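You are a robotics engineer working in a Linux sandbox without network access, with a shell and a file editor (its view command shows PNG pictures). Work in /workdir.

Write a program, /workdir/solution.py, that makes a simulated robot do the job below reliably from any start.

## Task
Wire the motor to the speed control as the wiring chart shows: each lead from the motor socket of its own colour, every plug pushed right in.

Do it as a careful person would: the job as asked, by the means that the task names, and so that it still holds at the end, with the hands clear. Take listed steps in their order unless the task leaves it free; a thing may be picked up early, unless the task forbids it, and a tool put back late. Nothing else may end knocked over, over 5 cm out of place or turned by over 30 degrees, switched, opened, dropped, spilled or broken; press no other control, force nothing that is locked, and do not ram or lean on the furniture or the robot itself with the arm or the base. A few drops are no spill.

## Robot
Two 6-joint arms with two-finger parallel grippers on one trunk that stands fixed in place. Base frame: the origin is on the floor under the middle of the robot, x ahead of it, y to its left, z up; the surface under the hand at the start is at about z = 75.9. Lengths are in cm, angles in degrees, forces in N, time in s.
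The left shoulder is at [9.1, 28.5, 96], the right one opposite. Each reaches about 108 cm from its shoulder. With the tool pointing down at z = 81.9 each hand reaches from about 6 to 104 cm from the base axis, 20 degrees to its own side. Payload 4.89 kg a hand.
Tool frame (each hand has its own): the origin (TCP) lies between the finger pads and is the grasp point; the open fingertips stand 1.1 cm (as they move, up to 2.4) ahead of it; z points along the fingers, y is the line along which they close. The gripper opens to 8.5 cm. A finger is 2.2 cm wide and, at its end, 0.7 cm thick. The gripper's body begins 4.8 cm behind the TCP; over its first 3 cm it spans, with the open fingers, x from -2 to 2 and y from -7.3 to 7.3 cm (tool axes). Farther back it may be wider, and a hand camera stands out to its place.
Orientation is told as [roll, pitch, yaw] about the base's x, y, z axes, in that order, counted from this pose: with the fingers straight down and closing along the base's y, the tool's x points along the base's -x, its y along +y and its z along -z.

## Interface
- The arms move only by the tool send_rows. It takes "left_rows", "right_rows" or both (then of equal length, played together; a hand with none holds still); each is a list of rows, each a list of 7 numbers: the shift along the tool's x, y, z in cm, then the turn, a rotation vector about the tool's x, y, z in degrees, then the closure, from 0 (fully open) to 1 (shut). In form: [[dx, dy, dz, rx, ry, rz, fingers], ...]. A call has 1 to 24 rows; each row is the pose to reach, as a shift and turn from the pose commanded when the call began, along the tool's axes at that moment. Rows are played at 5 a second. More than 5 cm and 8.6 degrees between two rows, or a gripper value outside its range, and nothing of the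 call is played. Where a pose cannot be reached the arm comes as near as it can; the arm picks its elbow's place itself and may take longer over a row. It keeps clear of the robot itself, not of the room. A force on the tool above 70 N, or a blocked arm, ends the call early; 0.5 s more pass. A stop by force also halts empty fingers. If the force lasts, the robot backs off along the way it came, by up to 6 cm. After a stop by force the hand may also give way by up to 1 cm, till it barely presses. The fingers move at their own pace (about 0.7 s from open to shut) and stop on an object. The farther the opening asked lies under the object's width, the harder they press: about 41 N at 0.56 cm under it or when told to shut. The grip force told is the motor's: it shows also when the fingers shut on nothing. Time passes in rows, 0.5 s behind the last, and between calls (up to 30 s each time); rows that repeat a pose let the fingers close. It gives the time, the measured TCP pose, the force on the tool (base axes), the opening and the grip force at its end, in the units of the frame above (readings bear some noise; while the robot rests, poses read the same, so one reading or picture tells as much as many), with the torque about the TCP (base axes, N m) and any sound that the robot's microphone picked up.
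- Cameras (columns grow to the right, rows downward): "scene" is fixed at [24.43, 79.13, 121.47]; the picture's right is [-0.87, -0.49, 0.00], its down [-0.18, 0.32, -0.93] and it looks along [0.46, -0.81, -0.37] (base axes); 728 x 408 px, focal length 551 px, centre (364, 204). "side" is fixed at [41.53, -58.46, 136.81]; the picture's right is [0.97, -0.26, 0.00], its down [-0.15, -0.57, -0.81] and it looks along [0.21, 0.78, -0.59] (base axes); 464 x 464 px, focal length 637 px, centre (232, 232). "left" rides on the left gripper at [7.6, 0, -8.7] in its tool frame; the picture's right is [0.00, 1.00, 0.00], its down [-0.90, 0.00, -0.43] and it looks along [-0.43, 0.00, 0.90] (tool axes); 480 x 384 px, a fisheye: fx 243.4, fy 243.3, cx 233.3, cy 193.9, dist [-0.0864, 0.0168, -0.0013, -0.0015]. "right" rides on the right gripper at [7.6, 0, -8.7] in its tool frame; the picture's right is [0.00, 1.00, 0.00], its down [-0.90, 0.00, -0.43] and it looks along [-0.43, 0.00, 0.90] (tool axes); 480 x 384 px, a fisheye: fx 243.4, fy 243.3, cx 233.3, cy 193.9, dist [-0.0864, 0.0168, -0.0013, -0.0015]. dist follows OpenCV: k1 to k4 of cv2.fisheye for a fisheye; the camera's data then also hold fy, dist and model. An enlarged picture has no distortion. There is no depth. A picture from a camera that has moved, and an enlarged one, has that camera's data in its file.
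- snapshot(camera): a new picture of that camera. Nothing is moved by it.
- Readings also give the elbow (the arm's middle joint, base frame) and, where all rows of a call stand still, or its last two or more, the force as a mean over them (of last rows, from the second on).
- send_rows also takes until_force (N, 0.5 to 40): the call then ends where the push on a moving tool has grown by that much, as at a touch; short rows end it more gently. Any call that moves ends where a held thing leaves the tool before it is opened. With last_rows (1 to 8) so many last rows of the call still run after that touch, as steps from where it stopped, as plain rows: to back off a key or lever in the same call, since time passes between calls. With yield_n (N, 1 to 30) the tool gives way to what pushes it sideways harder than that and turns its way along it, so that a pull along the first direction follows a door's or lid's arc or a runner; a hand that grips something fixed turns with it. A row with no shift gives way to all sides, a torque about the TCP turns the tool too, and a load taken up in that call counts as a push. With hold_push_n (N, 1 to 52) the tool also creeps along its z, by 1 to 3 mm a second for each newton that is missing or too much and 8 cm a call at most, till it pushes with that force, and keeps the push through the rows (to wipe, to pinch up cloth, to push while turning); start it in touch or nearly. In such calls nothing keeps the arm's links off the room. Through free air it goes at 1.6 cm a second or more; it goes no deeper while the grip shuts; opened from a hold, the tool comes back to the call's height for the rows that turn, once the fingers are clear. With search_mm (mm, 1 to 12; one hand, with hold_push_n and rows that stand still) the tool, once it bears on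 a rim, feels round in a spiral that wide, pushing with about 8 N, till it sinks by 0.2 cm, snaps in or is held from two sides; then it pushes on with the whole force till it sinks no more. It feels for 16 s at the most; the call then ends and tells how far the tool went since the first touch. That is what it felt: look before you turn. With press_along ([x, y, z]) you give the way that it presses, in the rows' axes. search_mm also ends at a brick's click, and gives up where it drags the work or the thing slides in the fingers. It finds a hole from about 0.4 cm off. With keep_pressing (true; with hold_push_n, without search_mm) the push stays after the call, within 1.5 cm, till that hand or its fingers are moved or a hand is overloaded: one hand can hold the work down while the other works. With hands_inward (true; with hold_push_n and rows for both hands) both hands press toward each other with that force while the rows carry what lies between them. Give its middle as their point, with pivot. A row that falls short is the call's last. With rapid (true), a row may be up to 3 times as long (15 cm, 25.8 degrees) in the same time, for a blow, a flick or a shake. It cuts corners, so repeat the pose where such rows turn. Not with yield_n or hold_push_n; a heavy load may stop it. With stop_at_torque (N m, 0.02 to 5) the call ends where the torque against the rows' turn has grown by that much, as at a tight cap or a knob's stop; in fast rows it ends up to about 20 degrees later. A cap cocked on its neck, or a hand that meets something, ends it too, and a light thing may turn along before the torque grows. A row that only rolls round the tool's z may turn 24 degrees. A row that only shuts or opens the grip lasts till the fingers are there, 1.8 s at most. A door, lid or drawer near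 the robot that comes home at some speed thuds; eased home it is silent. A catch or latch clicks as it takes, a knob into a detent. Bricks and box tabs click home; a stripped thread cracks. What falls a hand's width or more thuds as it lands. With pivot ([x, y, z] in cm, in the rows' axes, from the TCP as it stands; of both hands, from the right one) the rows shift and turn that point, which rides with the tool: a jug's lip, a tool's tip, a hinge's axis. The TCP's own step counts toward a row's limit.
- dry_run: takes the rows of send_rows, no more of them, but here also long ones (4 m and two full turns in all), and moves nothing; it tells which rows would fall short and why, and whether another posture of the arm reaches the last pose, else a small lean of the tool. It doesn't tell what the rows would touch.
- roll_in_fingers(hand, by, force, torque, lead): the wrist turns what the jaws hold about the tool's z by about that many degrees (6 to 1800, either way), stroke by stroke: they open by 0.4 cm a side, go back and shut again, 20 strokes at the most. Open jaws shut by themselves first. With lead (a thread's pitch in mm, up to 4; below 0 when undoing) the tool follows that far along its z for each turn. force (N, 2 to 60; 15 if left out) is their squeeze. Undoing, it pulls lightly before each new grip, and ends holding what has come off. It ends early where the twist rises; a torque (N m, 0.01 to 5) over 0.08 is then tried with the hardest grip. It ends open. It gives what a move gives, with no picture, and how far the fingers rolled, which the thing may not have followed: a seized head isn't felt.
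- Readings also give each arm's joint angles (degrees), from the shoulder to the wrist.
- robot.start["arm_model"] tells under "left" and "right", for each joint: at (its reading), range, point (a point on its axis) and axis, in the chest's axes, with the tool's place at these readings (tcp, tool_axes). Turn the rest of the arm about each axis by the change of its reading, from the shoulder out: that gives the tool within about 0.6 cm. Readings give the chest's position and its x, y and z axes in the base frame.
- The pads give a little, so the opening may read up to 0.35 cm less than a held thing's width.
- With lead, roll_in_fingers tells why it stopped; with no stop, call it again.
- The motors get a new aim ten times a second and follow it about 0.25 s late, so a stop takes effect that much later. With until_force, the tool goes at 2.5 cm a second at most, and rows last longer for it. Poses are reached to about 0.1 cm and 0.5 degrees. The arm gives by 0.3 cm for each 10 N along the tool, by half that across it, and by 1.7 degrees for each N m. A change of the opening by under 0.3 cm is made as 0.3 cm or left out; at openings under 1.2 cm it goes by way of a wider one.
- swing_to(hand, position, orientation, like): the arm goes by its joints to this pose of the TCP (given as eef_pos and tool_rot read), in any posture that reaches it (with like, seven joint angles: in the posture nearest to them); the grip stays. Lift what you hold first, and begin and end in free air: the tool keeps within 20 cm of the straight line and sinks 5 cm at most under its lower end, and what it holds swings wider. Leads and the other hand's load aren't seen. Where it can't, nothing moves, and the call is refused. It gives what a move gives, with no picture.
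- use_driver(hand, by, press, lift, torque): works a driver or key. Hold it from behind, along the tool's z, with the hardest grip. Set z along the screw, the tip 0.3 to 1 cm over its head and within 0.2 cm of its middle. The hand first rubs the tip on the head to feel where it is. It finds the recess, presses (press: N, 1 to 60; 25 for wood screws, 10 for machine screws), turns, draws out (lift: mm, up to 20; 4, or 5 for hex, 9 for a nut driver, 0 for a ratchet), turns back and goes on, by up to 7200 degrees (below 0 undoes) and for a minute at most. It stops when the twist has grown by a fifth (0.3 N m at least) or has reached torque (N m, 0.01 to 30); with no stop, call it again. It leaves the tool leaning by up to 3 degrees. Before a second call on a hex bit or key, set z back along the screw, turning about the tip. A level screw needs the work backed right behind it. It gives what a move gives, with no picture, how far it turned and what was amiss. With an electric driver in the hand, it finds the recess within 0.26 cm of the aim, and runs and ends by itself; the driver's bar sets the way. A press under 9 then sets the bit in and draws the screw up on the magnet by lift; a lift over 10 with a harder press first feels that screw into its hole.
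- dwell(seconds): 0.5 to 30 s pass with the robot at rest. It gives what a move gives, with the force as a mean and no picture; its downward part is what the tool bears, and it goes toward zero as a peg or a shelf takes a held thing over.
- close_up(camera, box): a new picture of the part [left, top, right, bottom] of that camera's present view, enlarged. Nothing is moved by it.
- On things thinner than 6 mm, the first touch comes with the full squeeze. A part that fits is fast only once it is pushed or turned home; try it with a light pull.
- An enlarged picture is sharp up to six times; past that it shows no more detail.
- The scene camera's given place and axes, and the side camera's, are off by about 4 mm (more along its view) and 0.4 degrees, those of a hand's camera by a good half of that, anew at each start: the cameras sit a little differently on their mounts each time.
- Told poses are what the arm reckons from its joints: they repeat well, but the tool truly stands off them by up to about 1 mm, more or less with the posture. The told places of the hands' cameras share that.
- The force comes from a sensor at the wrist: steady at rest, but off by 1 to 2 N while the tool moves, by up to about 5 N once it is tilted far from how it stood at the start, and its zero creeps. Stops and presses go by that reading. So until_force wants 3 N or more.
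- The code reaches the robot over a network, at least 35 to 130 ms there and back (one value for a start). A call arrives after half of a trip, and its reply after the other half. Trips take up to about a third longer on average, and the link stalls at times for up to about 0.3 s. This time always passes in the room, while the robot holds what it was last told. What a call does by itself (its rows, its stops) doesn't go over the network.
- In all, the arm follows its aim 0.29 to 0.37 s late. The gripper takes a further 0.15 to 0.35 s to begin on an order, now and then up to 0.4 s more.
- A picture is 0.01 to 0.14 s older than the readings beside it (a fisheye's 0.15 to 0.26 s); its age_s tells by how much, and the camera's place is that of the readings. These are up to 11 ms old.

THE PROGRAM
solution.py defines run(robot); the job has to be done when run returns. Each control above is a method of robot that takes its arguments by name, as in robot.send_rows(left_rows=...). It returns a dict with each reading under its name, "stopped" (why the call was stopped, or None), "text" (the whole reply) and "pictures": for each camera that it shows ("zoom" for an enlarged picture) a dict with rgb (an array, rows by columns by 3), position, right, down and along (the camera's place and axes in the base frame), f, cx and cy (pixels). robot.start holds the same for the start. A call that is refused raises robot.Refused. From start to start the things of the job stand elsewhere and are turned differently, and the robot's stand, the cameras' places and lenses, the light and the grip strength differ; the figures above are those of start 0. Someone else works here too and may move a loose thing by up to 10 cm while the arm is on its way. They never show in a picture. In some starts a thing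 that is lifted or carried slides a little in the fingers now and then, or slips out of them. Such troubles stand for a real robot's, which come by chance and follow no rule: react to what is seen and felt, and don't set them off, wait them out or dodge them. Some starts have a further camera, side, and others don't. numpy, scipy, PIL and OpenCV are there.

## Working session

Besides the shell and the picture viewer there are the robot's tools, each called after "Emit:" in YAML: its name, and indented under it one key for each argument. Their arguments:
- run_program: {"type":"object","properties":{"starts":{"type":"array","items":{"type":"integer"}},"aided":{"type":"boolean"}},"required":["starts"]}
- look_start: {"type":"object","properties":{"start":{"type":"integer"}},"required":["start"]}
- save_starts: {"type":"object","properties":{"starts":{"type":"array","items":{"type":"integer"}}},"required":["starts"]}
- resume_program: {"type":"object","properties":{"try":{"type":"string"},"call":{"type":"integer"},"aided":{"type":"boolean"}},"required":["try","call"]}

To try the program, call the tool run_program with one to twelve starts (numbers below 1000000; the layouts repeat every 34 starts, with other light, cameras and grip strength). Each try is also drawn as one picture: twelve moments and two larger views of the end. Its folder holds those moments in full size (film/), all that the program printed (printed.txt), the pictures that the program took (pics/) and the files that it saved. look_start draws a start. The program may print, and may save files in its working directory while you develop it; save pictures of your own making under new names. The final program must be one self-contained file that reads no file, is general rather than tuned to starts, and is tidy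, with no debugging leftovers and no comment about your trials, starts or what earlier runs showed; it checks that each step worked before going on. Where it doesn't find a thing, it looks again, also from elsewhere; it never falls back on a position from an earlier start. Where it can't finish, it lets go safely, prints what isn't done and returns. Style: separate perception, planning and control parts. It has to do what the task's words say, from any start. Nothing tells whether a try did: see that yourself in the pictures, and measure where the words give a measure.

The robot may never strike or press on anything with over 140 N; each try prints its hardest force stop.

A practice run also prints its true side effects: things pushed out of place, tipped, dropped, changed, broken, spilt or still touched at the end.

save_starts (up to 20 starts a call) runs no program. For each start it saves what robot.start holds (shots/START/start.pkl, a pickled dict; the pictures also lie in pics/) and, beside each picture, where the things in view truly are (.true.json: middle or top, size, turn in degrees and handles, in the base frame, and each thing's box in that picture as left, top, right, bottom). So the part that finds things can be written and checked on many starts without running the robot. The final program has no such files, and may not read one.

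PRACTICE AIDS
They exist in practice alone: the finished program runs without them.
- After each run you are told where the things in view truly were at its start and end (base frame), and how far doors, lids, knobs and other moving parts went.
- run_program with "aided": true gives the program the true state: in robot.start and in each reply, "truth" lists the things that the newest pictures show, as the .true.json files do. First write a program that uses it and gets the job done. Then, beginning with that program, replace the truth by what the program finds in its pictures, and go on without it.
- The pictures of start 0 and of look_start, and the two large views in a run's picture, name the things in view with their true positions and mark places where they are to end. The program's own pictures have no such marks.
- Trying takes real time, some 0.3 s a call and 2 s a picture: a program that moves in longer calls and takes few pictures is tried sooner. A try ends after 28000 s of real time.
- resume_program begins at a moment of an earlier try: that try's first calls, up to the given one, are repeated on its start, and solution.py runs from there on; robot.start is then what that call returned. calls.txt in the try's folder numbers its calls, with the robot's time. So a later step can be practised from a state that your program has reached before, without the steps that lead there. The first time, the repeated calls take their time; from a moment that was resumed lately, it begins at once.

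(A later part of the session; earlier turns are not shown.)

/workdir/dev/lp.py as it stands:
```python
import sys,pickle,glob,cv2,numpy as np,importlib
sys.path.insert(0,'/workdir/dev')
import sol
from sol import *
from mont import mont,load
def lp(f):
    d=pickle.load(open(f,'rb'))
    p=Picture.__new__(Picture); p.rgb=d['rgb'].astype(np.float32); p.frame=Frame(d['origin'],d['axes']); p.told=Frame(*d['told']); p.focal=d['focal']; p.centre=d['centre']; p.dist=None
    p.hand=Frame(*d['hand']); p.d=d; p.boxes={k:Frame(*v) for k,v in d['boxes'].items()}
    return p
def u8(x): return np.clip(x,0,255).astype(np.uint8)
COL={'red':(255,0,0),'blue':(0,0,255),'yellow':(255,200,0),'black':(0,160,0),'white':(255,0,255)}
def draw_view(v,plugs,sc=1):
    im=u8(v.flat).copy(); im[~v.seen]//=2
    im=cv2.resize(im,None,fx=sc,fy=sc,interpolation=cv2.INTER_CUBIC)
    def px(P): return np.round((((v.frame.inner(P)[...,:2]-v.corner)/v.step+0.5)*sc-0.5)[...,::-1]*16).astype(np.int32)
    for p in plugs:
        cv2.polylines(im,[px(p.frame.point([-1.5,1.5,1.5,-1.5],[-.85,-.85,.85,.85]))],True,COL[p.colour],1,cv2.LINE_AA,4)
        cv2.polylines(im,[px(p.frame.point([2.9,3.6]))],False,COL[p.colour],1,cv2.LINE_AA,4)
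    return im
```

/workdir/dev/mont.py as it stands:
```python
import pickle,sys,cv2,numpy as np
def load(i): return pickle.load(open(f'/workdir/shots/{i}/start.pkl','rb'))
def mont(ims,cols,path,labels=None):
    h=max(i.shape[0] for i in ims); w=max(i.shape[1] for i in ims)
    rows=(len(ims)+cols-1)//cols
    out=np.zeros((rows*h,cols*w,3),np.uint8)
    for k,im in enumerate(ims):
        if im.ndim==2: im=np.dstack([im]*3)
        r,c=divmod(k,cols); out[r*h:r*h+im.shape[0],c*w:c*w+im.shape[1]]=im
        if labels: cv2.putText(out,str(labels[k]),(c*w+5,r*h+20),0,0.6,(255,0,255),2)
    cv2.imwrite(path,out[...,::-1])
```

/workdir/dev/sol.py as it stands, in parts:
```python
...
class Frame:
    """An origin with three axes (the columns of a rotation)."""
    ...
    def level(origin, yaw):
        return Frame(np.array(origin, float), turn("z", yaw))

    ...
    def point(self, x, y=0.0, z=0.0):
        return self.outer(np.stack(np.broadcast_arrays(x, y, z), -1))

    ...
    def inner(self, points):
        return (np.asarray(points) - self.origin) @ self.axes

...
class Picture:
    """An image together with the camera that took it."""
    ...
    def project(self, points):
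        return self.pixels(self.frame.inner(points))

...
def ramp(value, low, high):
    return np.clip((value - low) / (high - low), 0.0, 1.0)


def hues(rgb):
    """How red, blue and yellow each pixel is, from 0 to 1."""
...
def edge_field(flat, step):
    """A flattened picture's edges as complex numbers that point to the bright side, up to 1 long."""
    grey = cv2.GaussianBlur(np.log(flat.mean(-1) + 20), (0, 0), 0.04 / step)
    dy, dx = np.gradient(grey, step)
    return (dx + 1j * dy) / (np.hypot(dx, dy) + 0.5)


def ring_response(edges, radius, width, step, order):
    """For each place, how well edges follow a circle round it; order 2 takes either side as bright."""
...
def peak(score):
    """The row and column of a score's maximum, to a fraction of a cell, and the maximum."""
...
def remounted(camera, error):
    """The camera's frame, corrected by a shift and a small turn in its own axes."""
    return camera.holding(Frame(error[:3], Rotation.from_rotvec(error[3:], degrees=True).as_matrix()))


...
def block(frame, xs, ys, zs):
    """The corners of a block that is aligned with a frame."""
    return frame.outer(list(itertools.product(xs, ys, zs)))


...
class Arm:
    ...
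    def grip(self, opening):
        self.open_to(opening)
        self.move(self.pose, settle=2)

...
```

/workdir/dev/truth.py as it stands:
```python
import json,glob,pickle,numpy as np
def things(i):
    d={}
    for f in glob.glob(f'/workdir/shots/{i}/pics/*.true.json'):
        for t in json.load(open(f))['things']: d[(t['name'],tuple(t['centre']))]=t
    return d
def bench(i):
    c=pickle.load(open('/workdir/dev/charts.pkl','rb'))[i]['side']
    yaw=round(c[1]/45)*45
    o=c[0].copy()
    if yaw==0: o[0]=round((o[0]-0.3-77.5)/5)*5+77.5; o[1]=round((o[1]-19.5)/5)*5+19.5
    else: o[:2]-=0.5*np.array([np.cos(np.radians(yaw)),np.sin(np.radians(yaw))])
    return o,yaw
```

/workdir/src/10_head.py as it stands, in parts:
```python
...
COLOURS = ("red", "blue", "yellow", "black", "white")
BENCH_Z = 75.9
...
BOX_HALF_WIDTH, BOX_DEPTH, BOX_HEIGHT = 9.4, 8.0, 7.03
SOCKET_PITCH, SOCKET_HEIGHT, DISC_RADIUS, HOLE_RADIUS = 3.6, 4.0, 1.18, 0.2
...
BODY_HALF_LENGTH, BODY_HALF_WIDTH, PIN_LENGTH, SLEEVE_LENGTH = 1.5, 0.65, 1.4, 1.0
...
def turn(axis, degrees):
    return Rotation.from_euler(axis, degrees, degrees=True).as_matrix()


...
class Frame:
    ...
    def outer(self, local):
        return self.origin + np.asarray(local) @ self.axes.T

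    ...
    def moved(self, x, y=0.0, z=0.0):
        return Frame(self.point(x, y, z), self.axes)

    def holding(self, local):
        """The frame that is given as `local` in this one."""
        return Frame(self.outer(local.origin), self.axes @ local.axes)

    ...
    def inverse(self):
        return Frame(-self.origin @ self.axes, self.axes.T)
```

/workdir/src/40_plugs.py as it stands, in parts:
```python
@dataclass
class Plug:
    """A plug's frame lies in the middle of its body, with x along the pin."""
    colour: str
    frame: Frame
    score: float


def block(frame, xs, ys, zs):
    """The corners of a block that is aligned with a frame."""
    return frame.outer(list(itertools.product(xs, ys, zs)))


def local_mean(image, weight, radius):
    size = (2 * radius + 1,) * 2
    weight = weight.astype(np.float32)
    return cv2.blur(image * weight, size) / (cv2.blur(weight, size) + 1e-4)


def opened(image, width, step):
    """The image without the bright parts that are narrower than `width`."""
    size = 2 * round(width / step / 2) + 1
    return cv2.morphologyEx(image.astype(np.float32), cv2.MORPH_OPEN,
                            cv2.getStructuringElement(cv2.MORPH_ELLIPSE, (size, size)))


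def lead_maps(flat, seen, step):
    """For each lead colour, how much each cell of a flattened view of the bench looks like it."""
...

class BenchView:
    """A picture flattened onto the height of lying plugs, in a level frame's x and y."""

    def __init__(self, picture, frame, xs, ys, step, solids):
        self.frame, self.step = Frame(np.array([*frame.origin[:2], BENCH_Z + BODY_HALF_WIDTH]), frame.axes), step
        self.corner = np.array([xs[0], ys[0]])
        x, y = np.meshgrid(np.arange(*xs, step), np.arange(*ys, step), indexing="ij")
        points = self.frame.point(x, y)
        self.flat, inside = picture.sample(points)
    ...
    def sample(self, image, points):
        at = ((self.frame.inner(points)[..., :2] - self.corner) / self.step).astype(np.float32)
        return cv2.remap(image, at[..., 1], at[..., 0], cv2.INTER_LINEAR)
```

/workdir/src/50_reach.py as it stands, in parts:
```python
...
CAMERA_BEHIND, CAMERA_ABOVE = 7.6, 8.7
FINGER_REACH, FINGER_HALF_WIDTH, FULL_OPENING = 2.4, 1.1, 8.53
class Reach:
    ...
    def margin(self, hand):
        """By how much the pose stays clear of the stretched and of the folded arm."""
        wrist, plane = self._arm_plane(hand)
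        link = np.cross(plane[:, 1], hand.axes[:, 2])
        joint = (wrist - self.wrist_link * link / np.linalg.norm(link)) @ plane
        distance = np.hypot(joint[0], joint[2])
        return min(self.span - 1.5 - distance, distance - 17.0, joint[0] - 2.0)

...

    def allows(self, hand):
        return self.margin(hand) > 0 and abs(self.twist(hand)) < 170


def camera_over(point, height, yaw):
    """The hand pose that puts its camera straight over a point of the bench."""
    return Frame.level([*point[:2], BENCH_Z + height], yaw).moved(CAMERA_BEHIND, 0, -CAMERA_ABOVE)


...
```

```bash
cd /workdir
python3 - <<'EOF'
import sys; sys.path.insert(0,'/workdir/dev')
from lp import *
import truth,json
for i in (0,4,13,19):
    o,yaw=truth.bench(i); T=Frame.level(o,yaw)
    for k,t in truth.things(i).items():
        if 'plug' not in k[0] and 'lead' not in k[0]: print(i,t['name'],np.round(T.inner(t['centre']),1),{a:b for a,b in t.items() if a not in('name','centre','box')})
m=Frame.level([77.48,-3.52,75.9],0); e=np.array([-0.28,0.1,0.34,0.,-0.25,0.])
ims=[]
for i in (10,11,12):
    p=lp('runs/009_start0/%03d_run.pkl'%i); p.frame=remounted(p.told,e); ims.append(p)
S=load(0)['pictures']; ims+=[Picture(S['side']),Picture(S['right'])]
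out=[]
for p in ims:
    c=p.project(m.point(4,-15.5,5)); 
    r=np.linalg.norm(p.project(m.point(4,-15.5+9,5))-c); sc=160/r
    M=np.array([[sc,0,200-sc*c[0]],[0,sc,200-sc*c[1]]]); im=cv2.warpAffine(u8(p.rgb),M,(400,400),flags=cv2.INTER_CUBIC)
    for xs,ys,zs in (([1.0,11],[-20.3,-11.2],[0,10.8]),([-2.2,1],[-16.3,-15.3],[5.5,6.5])):
        C=(p.project(block(m,xs,ys,zs))-c)*sc+200
        for a in range(8):
            for b in (1,2,4):
                if not a&b: cv2.line(im,tuple(np.round(C[a]).astype(int).tolist()),tuple(np.round(C[a+b]).astype(int).tolist()),(255,0,255),1)
    out.append(im)
mont(out[1:],4,'v/a.png')
EOF
```

```text
19 plain yoke clamp [23.8 48.4  0.4] {'size': [2.7, 1.4, 0.7], 'yaw': 67.0, 'tilt': 0, 'foot_top_z': [76.0, 76.7]}
```

View /workdir/v/a.png

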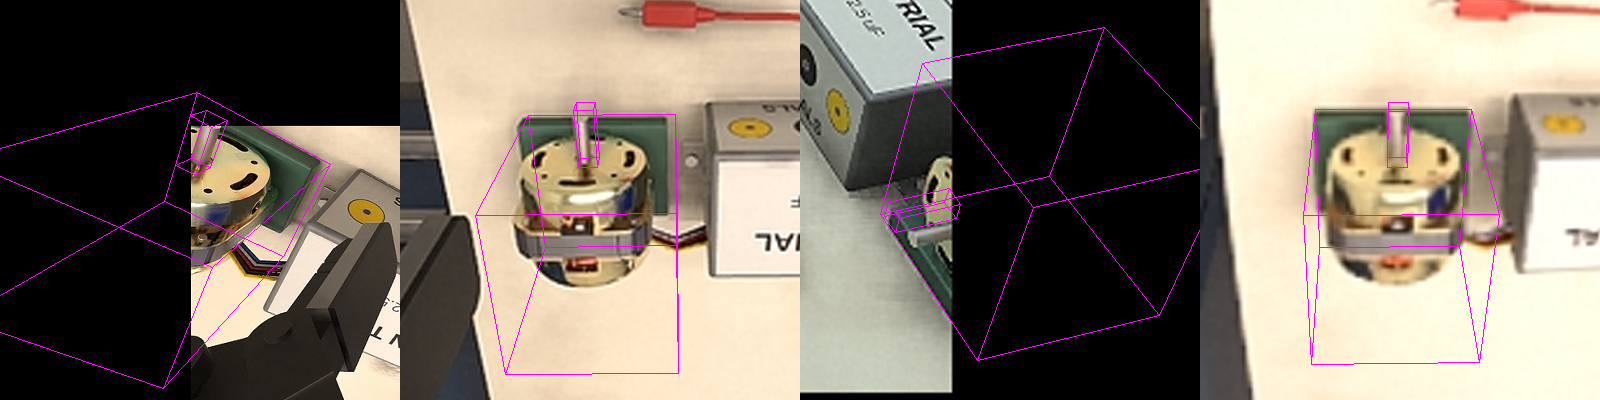

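```bash
cd /workdir && python3 - <<'EOF'
import sys; sys.path.insert(0,'/workdir/dev')
from lp import *
m=Frame.level([77.48,-3.52,75.9],0); e=np.array([-0.28,0.1,0.34,0.,-0.25,0.])
ims=[]
for i in (11,12):
    p=lp('runs/009_start0/%03d_run.pkl'%i); p.frame=remounted(p.told,e); ims.append(p)
S=load(0)['pictures']; ims+=[Picture(S['side']),Picture(S['right'])]
def tri(uv):
    def f(X):
        o=[]
        for p,q in zip(ims,uv):
            if q is None: continue
            c=p.project(m.point(4,-15.5,5)); sc=160/np.linalg.norm(p.project(m.point(4,-15.5+9,5))-c)
            o+=list((p.project(m.point(*X))-c)*sc+200-q)
        return o
    r=least_squares(f,[0,-15,5]); print(np.round(r.x,2),np.round(r.fun))
tri([(212,120),(181,118),(111,237),(197,107)])
tri([(200,163),(186,162),(145,222),(197,157)])
tri([(240,215),(183,232),None,(194,228)])
EOF
```

```text
[ -1.27 -16.16   4.83] [ 3.  2.  1. -4. -3. -2. -7.  6.]
[  1.07 -15.93   5.23] [ 2. -3.  2. -6.  7. -6. -4. -1.]
[ 10.33 -16.26  -1.11] [ -8.  -2.  21.  -3. -12.   1.]
```

```bash
cd /workdir && python3 - <<'EOF'
s=open('src/10_head.py').read()
s=s.rstrip()+'''


@dataclass
class Block:
    """A solid that spans three ranges along a frame's axes."""
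    frame: Frame
    xs: tuple
    ys: tuple
    zs: tuple

    @property
    def corners(self):
        return self.frame.outer(list(itertools.product(self.xs, self.ys, self.zs)))

    def distance(self, points):
        """From the solid to the nearest of the points; below 0 if one is inside."""
        local, limits = self.frame.inner(points), np.array([self.xs, self.ys, self.zs])
        beyond = np.maximum(limits[:, 0] - local, local - limits[:, 1])
        return float((np.linalg.norm(np.maximum(beyond, 0), axis=-1) + np.minimum(beyond.max(-1), 0)).min())


'''
open('src/10_head.py','w').write(s)

s=open('src/40_plugs.py').read()
a=s.index('def block('); b=s.index('def local_mean')
s=s[:a]+s[b:]
a=s.index('class BenchView')
s=s[:a]+'''def pin_map(flat, step):
    """How much each cell looks like bare metal: a grey line that is darker than what lies beside it."""
    grey = cv2.GaussianBlur(np.log(flat.mean(-1) + 10), (0, 0), 0.07 / step)
    return ramp(-opened(-grey, 0.7, step) - grey, 0.05, 0.2) * (1 - np.minimum(sum(hues(flat).values()), 1))


class BenchView:
    """Pictures flattened onto a level frame's x and y, at the height of the plugs' middles."""

    def __init__(self, pictures, frame, xs, ys, step, solids=(), height=BODY_HALF_WIDTH):
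        self.frame, self.step = Frame.level([*frame.origin[:2], BENCH_Z + height], frame.yaw), step
        self.corner = np.array([xs[0], ys[0]])
        points = self.frame.point(*np.meshgrid(np.arange(*xs, step), np.arange(*ys, step), indexing="ij"))
        self.flat, self.maps = np.zeros(points.shape, np.float32), {}
        offset = np.full(points.shape[:2], np.inf)
        for picture in pictures:
            flat, seen = picture.sample(points)
            hidden = np.zeros(picture.rgb.shape[:2], np.uint8)
            for solid in solids:
                outline = np.clip(picture.project(solid.corners), -1e4, 1e4)
                cv2.fillConvexPoly(hidden, cv2.convexHull(np.round(outline).astype(np.int32)), 1)
            seen &= picture.sample(points, hidden)[0] == 0
            off_centre = np.abs(picture.project(points) / picture.rgb.shape[1::-1] - 0.5).max(-1)
            better = seen & (off_centre < offset)
            offset[better], self.flat[better] = off_centre[better], flat[better]
            for name, value in {**lead_maps(flat, seen, step), "pin": pin_map(flat, step)}.items():
                self.maps[name] = np.where(better, value, self.maps.get(name, 0)).astype(np.float32)
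        self.seen = np.isfinite(offset)

    def _match(self, image, yaws, patches):
        """For each yaw and place: the weighted sum of the image's means over rectangles of a plug."""
        half = round(4.5 / self.step)
        x, y = np.mgrid[-half:half + 1, -half:half + 1] * self.step
        scores = []
        for yaw in np.radians(yaws):
            along, across = np.cos(yaw) * x + np.sin(yaw) * y, np.abs(np.cos(yaw) * y - np.sin(yaw) * x)
            kernel = np.zeros(x.shape, np.float32)
            for weight, (back, front), (near, far) in patches:
                part = (ramp(np.minimum(along - back, front - along), -0.1, 0.1)
                        * ramp(np.minimum(across - near, far - across), -0.1, 0.1))
                kernel += weight * part / part.sum()
            scores.append(cv2.filter2D(image, -1, kernel))
        return np.array(scores)

    def plugs(self, colours, least=0.5):
        """The plugs of these colours that show, the clearest first."""
        yaws, found = np.arange(0, 360, 10), []
        pins = np.clip(self._match(self.maps["pin"], yaws, PIN_SHAPE), 0, 0.5)
        for colour in colours:
            bulk = 0.5 * (self.maps[colour] + opened(self.maps[colour], 0.7, self.step))
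            scores = self._match(bulk, yaws, BODY_SHAPE) * (0.75 + 0.7 * pins)
            best = scores.max(0) * self.seen
            while best.max() > least:
                i, j = np.unravel_index(best.argmax(), best.shape)
                k = scores[:, i, j].argmax()
                yaw = yaws[k] + 10 * (peak(np.roll(scores[:, i, j], 1 - k)[:3])[0][0] - 1)
                origin = self.frame.point(*(self.corner + self.step * np.array([i, j])))
                found.append(Plug(colour, Frame.level(origin, self.frame.yaw + yaw), float(best[i, j])))
                tail = np.round([j, i] - 2.0 * turn("z", yaw)[1::-1, 0] / self.step).astype(int)
                cv2.line(best, (int(j), int(i)), tail.tolist(), 0, round(4.4 / self.step))
        return sorted(found, key=lambda plug: -plug.score)

    def strength(self, colours, points):
        """How much of these colours shows at a 2D array of points; 0 outside the view."""
        at = ((self.frame.inner(points)[..., :2] - self.corner) / self.step).astype(np.float32)
        image = np.minimum(sum(self.maps[colour] for colour in colours), 1)
        return cv2.remap(image, at[..., 1], at[..., 0], cv2.INTER_LINEAR)


def find_hole(picture, socket):
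    """Where a socket's hole appears on the face, as a point, and how clearly."""
    step = 0.025
    y, z = np.meshgrid(np.arange(-80, 81) * step, np.arange(-80, 81) * step)
    edges = edge_field(picture.sample(socket.point(0, y, z))[0], step)
    response = ring_response(edges, DISC_RADIUS, 0.07, step, 2) + ring_response(edges, HOLE_RADIUS, 0.03, step, 1)
    (i, j), clarity = peak(response[56:105, 56:105])
    return socket.point(0, (j - 24) * step, (i - 24) * step), clarity


'''
s=s.replace('''@dataclass
class Plug:''','''# Rectangles round a plug as (weight, range along it, range to either side of it).
BODY_SHAPE = ((0.7, (-1.45, 1.45), (0.25, 0.62)), (0.1, (-1.45, 1.45), (-1, 0.25)), (0.3, (-3.2, -1.6), (-1, 0.2)),
              (-0.5, (-1.5, 1.5), (0.8, 1.3)), (-0.3, (1.7, 2.8), (0.2, 0.7)), (-0.2, (3.1, 4.2), (-1, 0.3)),
              (-0.2, (-2.8, -1.7), (0.5, 0.9)))
PIN_SHAPE = ((1.0, (1.9, 2.8), (-1, 0.2)), (-0.5, (1.9, 2.8), (0.4, 0.8)), (-0.5, (3.3, 4.2), (-1, 0.25)))


@dataclass
class Plug:''')
open('src/40_plugs.py','w').write(s)

s=open('src/50_reach.py').read()
a=s.index('def camera_over')
s=s[:a]+'''def camera_at(point, yaw, lean=0.0):
    """The hand pose that puts its camera at a point, with the fingers leaning forward by `lean`."""
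    return Frame(np.array(point), turn("z", yaw) @ turn("y", -lean)).moved(CAMERA_BEHIND, 0, -CAMERA_ABOVE)


def survey_poses(box):
    """Three views of a box's face from different sides; together they show the camera's offset."""
    return [camera_at(box.point(-15, 0, 23), box.yaw, 24),
            camera_at(box.point(-14.5, 6, 24), box.yaw - 35), camera_at(box.point(-14.5, -6, 24), box.yaw + 35)]


def overview_pose(reach, bench, y):
    """A pose for looking down on the leads from as near to `y` along the boxes as the arm gets."""
    for shift, back in sorted(itertools.product(range(-30, 31, 3), (-19, -14, -24)),
                              key=lambda option: abs(option[0]) + 0.5 * abs(option[1] + 19)):
        pose = camera_at(bench.point(back, y + shift, 36), bench.yaw)
        if reach.allows(pose, 1.0):
            return pose
    return None


def close_view_pose(reach, frame, height, solids):
    """A pose with the camera as straight over a frame, and as well in line with it, as the arm gets."""
    options = itertools.product((0, 45, -45, 90, -90, 135, -135, 180), (0, 4, -4, 8, -8), (0, 4, -4, 8, -8))
    for yaw, x, y in sorted(options, key=lambda option: abs(option[0]) + 40 * np.hypot(*option[1:])):
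        pose = camera_at([*frame.point(x, y)[:2], BENCH_Z + height], frame.yaw + yaw)
        if reach.allows(pose, 0.5) and clearance(pose, 2.4, solids) > 1.0:
            return pose
    return None


'''
s=s.replace('''    def allows(self, hand):
        return self.margin(hand) > 0 and''','''    def allows(self, hand, spare=0.0):
        return self.margin(hand) > spare and''')
open('src/50_reach.py','w').write(s)
EOF
cat > src/60_plan.py <<'EOF'
# The gripper's outline as (height over the fingertips, half its width, how far it stands out beyond a pad).
GRIPPER_OUTLINE = np.array([(0, 1.1, 0.65), (0.6, 1.1, 0.7), (0.9, 1.1, 1.25), (3.6, 1.1, 1.3), (3.9, 1.55, 2.0),
                            (4.3, 1.55, 2.7), (5.2, 1.55, 3.3), (7.0, 1.55, 4.1), (7.3, 2.0, 4.3), (9.3, 2.0, 5.4),
                            (10.0, 3.8, 5.4), (27.0, 4.5, 4.0)])
OVER_CORDS = 0.47


@dataclass
class Socket:
    """Its frame lies in the mouth of the hole, with x into the box."""
    box: str
    colour: str
    frame: Frame
    filled: bool = False
    failures: int = 0

    @property
    def seat(self):
        """Where a plug is when it is pushed right in."""
        return self.frame.moved(-BODY_HALF_LENGTH)


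@dataclass
class Grasp:
    hand: Frame
    opening: float
    cost: float


def fixtures(boxes):
    """The boxes, and beside them the motor with its shaft and the test booth."""
    control, motor = boxes["control"], boxes["motor"]
    return [*(Block(box, (0, BOX_DEPTH), (-BOX_HALF_WIDTH, BOX_HALF_WIDTH), (0, BOX_HEIGHT)) for box in boxes.values()),
            Block(motor, (0.6, 10), (-20.6, -11.4), (0, 9.5)), Block(motor, (-1.8, 1), (-16.7, -15.4), (4.4, 5.6)),
            Block(control, (8.5, 40), (11, 70), (0, 50))]


def plug_solid(frame):
    """A plug's body with its sleeve."""
    return Block(frame, (-BODY_HALF_LENGTH - SLEEVE_LENGTH, BODY_HALF_LENGTH),
                 *[(-BODY_HALF_WIDTH, BODY_HALF_WIDTH)] * 2)


def gripper_points(opening):
    """Points all over the outside of the gripper and its camera, in the hand's frame."""
    height = np.concatenate([np.arange(0, 10, 0.35), np.arange(10, 27, 1.5)])[:, None, None]
    width, out = (np.interp(height, GRIPPER_OUTLINE[:, 0], GRIPPER_OUTLINE[:, k]) for k in (1, 2))
    across = np.array([-1, -0.5, -1e-3, 1e-3, 0.5, 1])
    points = np.stack(np.broadcast_arrays(np.linspace(-1, 1, 5)[:, None] * width,
                                          across * out + np.sign(across) * opening / 2, height - FINGER_REACH), -1)
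    camera = list(itertools.product((-10.5, -7.5, -4.5), (-2.5, 0, 2.5), (CAMERA_ABOVE - 1.5,)))
    return np.vstack([points.reshape(-1, 3), camera])


def clearance(hand, opening, solids):
    points = hand.outer(gripper_points(opening))
    return min(solid.distance(points) for solid in solids)


def holding_pose(plug, grip):
    """The hand pose that puts a plug in this place, if it is held as `grip` in the hand's frame."""
    return plug.holding(grip.inverse())


def usual_grip(offset=-0.25, depth=BODY_HALF_WIDTH - OVER_CORDS):
    """A plug in the hand's frame, with the pads `offset` before its middle and `depth` under it."""
    return Frame.level([-offset, 0, depth - FINGER_REACH], 0)


def plan_grasp(plug, reach, solids, view=None):
    """The best way to take a lying plug by its sides, or None if there is no room for the fingers."""
    options = []
    for about, roll, offset, opening in itertools.product((0, 180), (0, 7, -7, 14, -14, 20, -20),
                                                          (-0.25, 0.2, -0.7), (2.4, 1.9)):
        depth = min(BODY_HALF_WIDTH - OVER_CORDS, 0.55 - (opening / 2 + 0.62) * np.sin(np.radians(abs(roll))))
        hand = holding_pose(Frame(plug.frame.origin, plug.frame.axes @ turn("zx", [about, roll]).T),
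                            usual_grip(offset, depth))
        cost = about / 20 + (roll / 10) ** 2 + abs(offset + 0.25) + (2.4 - opening)
        if view is not None:
            cost += cords_in_the_way(plug, hand, opening, view)
        options.append(Grasp(hand, opening, cost))
    return next((grasp for grasp in sorted(options, key=lambda grasp: grasp.cost)
                 if reach.allows(grasp.hand) and clearance(grasp.hand, grasp.opening, solids) > 0.15), None)


def cords_in_the_way(plug, hand, opening, view):
    """A cost for other leads' cords that lie over the plug between the pads, or under the fingertips."""
    others = [colour for colour in COLOURS if colour != plug.colour]
    along = np.linspace(-1.3, 1.3, 14)[:, None]
    over = view.strength(others, hand.point(along, np.linspace(-0.5, 0.5, 6), -FINGER_REACH))
    beside = np.linspace(0.9, opening / 2 + 0.7, 6)
    under = view.strength(others, hand.point(along, np.concatenate([beside, -beside]), -FINGER_REACH))
    return 10 * float(over.mean()) + float(under.mean())


def pair_up(plugs, sockets):
    """Gives each loose plug an empty socket of its colour, so that the two ends of a lead do not cross."""
    pairs = []
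    for colour in COLOURS:
        empty = [s for s in sockets if s.colour == colour and not s.filled]
        loose = [p for p in plugs if p.colour == colour][:len(empty)]
        if loose:
            apart = [[np.sum((p.frame.origin - s.frame.origin) ** 2) for s in empty] for p in loose]
            pairs += [(loose[i], empty[j]) for i, j in zip(*linear_sum_assignment(apart))]
    return pairs


def hindrance(socket, plug, sockets):
    """How much a filled socket and the cord that arches out of it get in the way of taking a plug."""
    partner = next(s for s in sockets if s.colour == socket.colour and s is not socket)
    sideways = socket.frame.inner(partner.frame.origin)[1]
    share = np.linspace(0, 1, 15)
    arch = socket.frame.point(-4 - 10 * np.sin(share * np.pi / 2), sideways / 2 * share ** 2.5)
    nearness = np.exp(-(np.linalg.norm((arch - plug.frame.origin)[:, :2], axis=1) / 2.8) ** 2) * (1 - 0.6 * share)
    room = clearance(holding_pose(plug.frame, usual_grip()), 2.4, [plug_solid(socket.seat)])
    return 3 * float(nearness.max()) + 10 * float(1 - ramp(room, 0.0, 1.5))


def next_pair(pairs, sockets):
    """The plug and socket to begin with, so that what is plugged in hinders the rest least."""
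    count = len(pairs)
    cost = np.array([[hindrance(socket, plug, sockets) for plug, _ in pairs] for _, socket in pairs])
    for i, j in itertools.product(range(count), repeat=2):
        # Other things being equal, the leads next to the boxes come first, and those that fail wait.
        nearer = pairs[i][1].frame.inner(pairs[j][0].frame.origin)[0] > pairs[i][1].frame.inner(pairs[i][0].frame.origin)[0]
        cost[i, j] += 0.1 * nearer + 2.0 * max(pairs[i][1].failures - pairs[j][1].failures - 2, 0)
    best = {(): (0.0, None)}
    for size in range(1, count + 1):
        for group in itertools.combinations(range(count), size):
            rests = [(first, tuple(k for k in group if k != first)) for first in group]
            best[group] = min((cost[first, list(rest)].sum() + best[rest][0], first) for first, rest in rests)
    return pairs[best[tuple(range(count))][1]]


EOF
```

```text
(no output)
```

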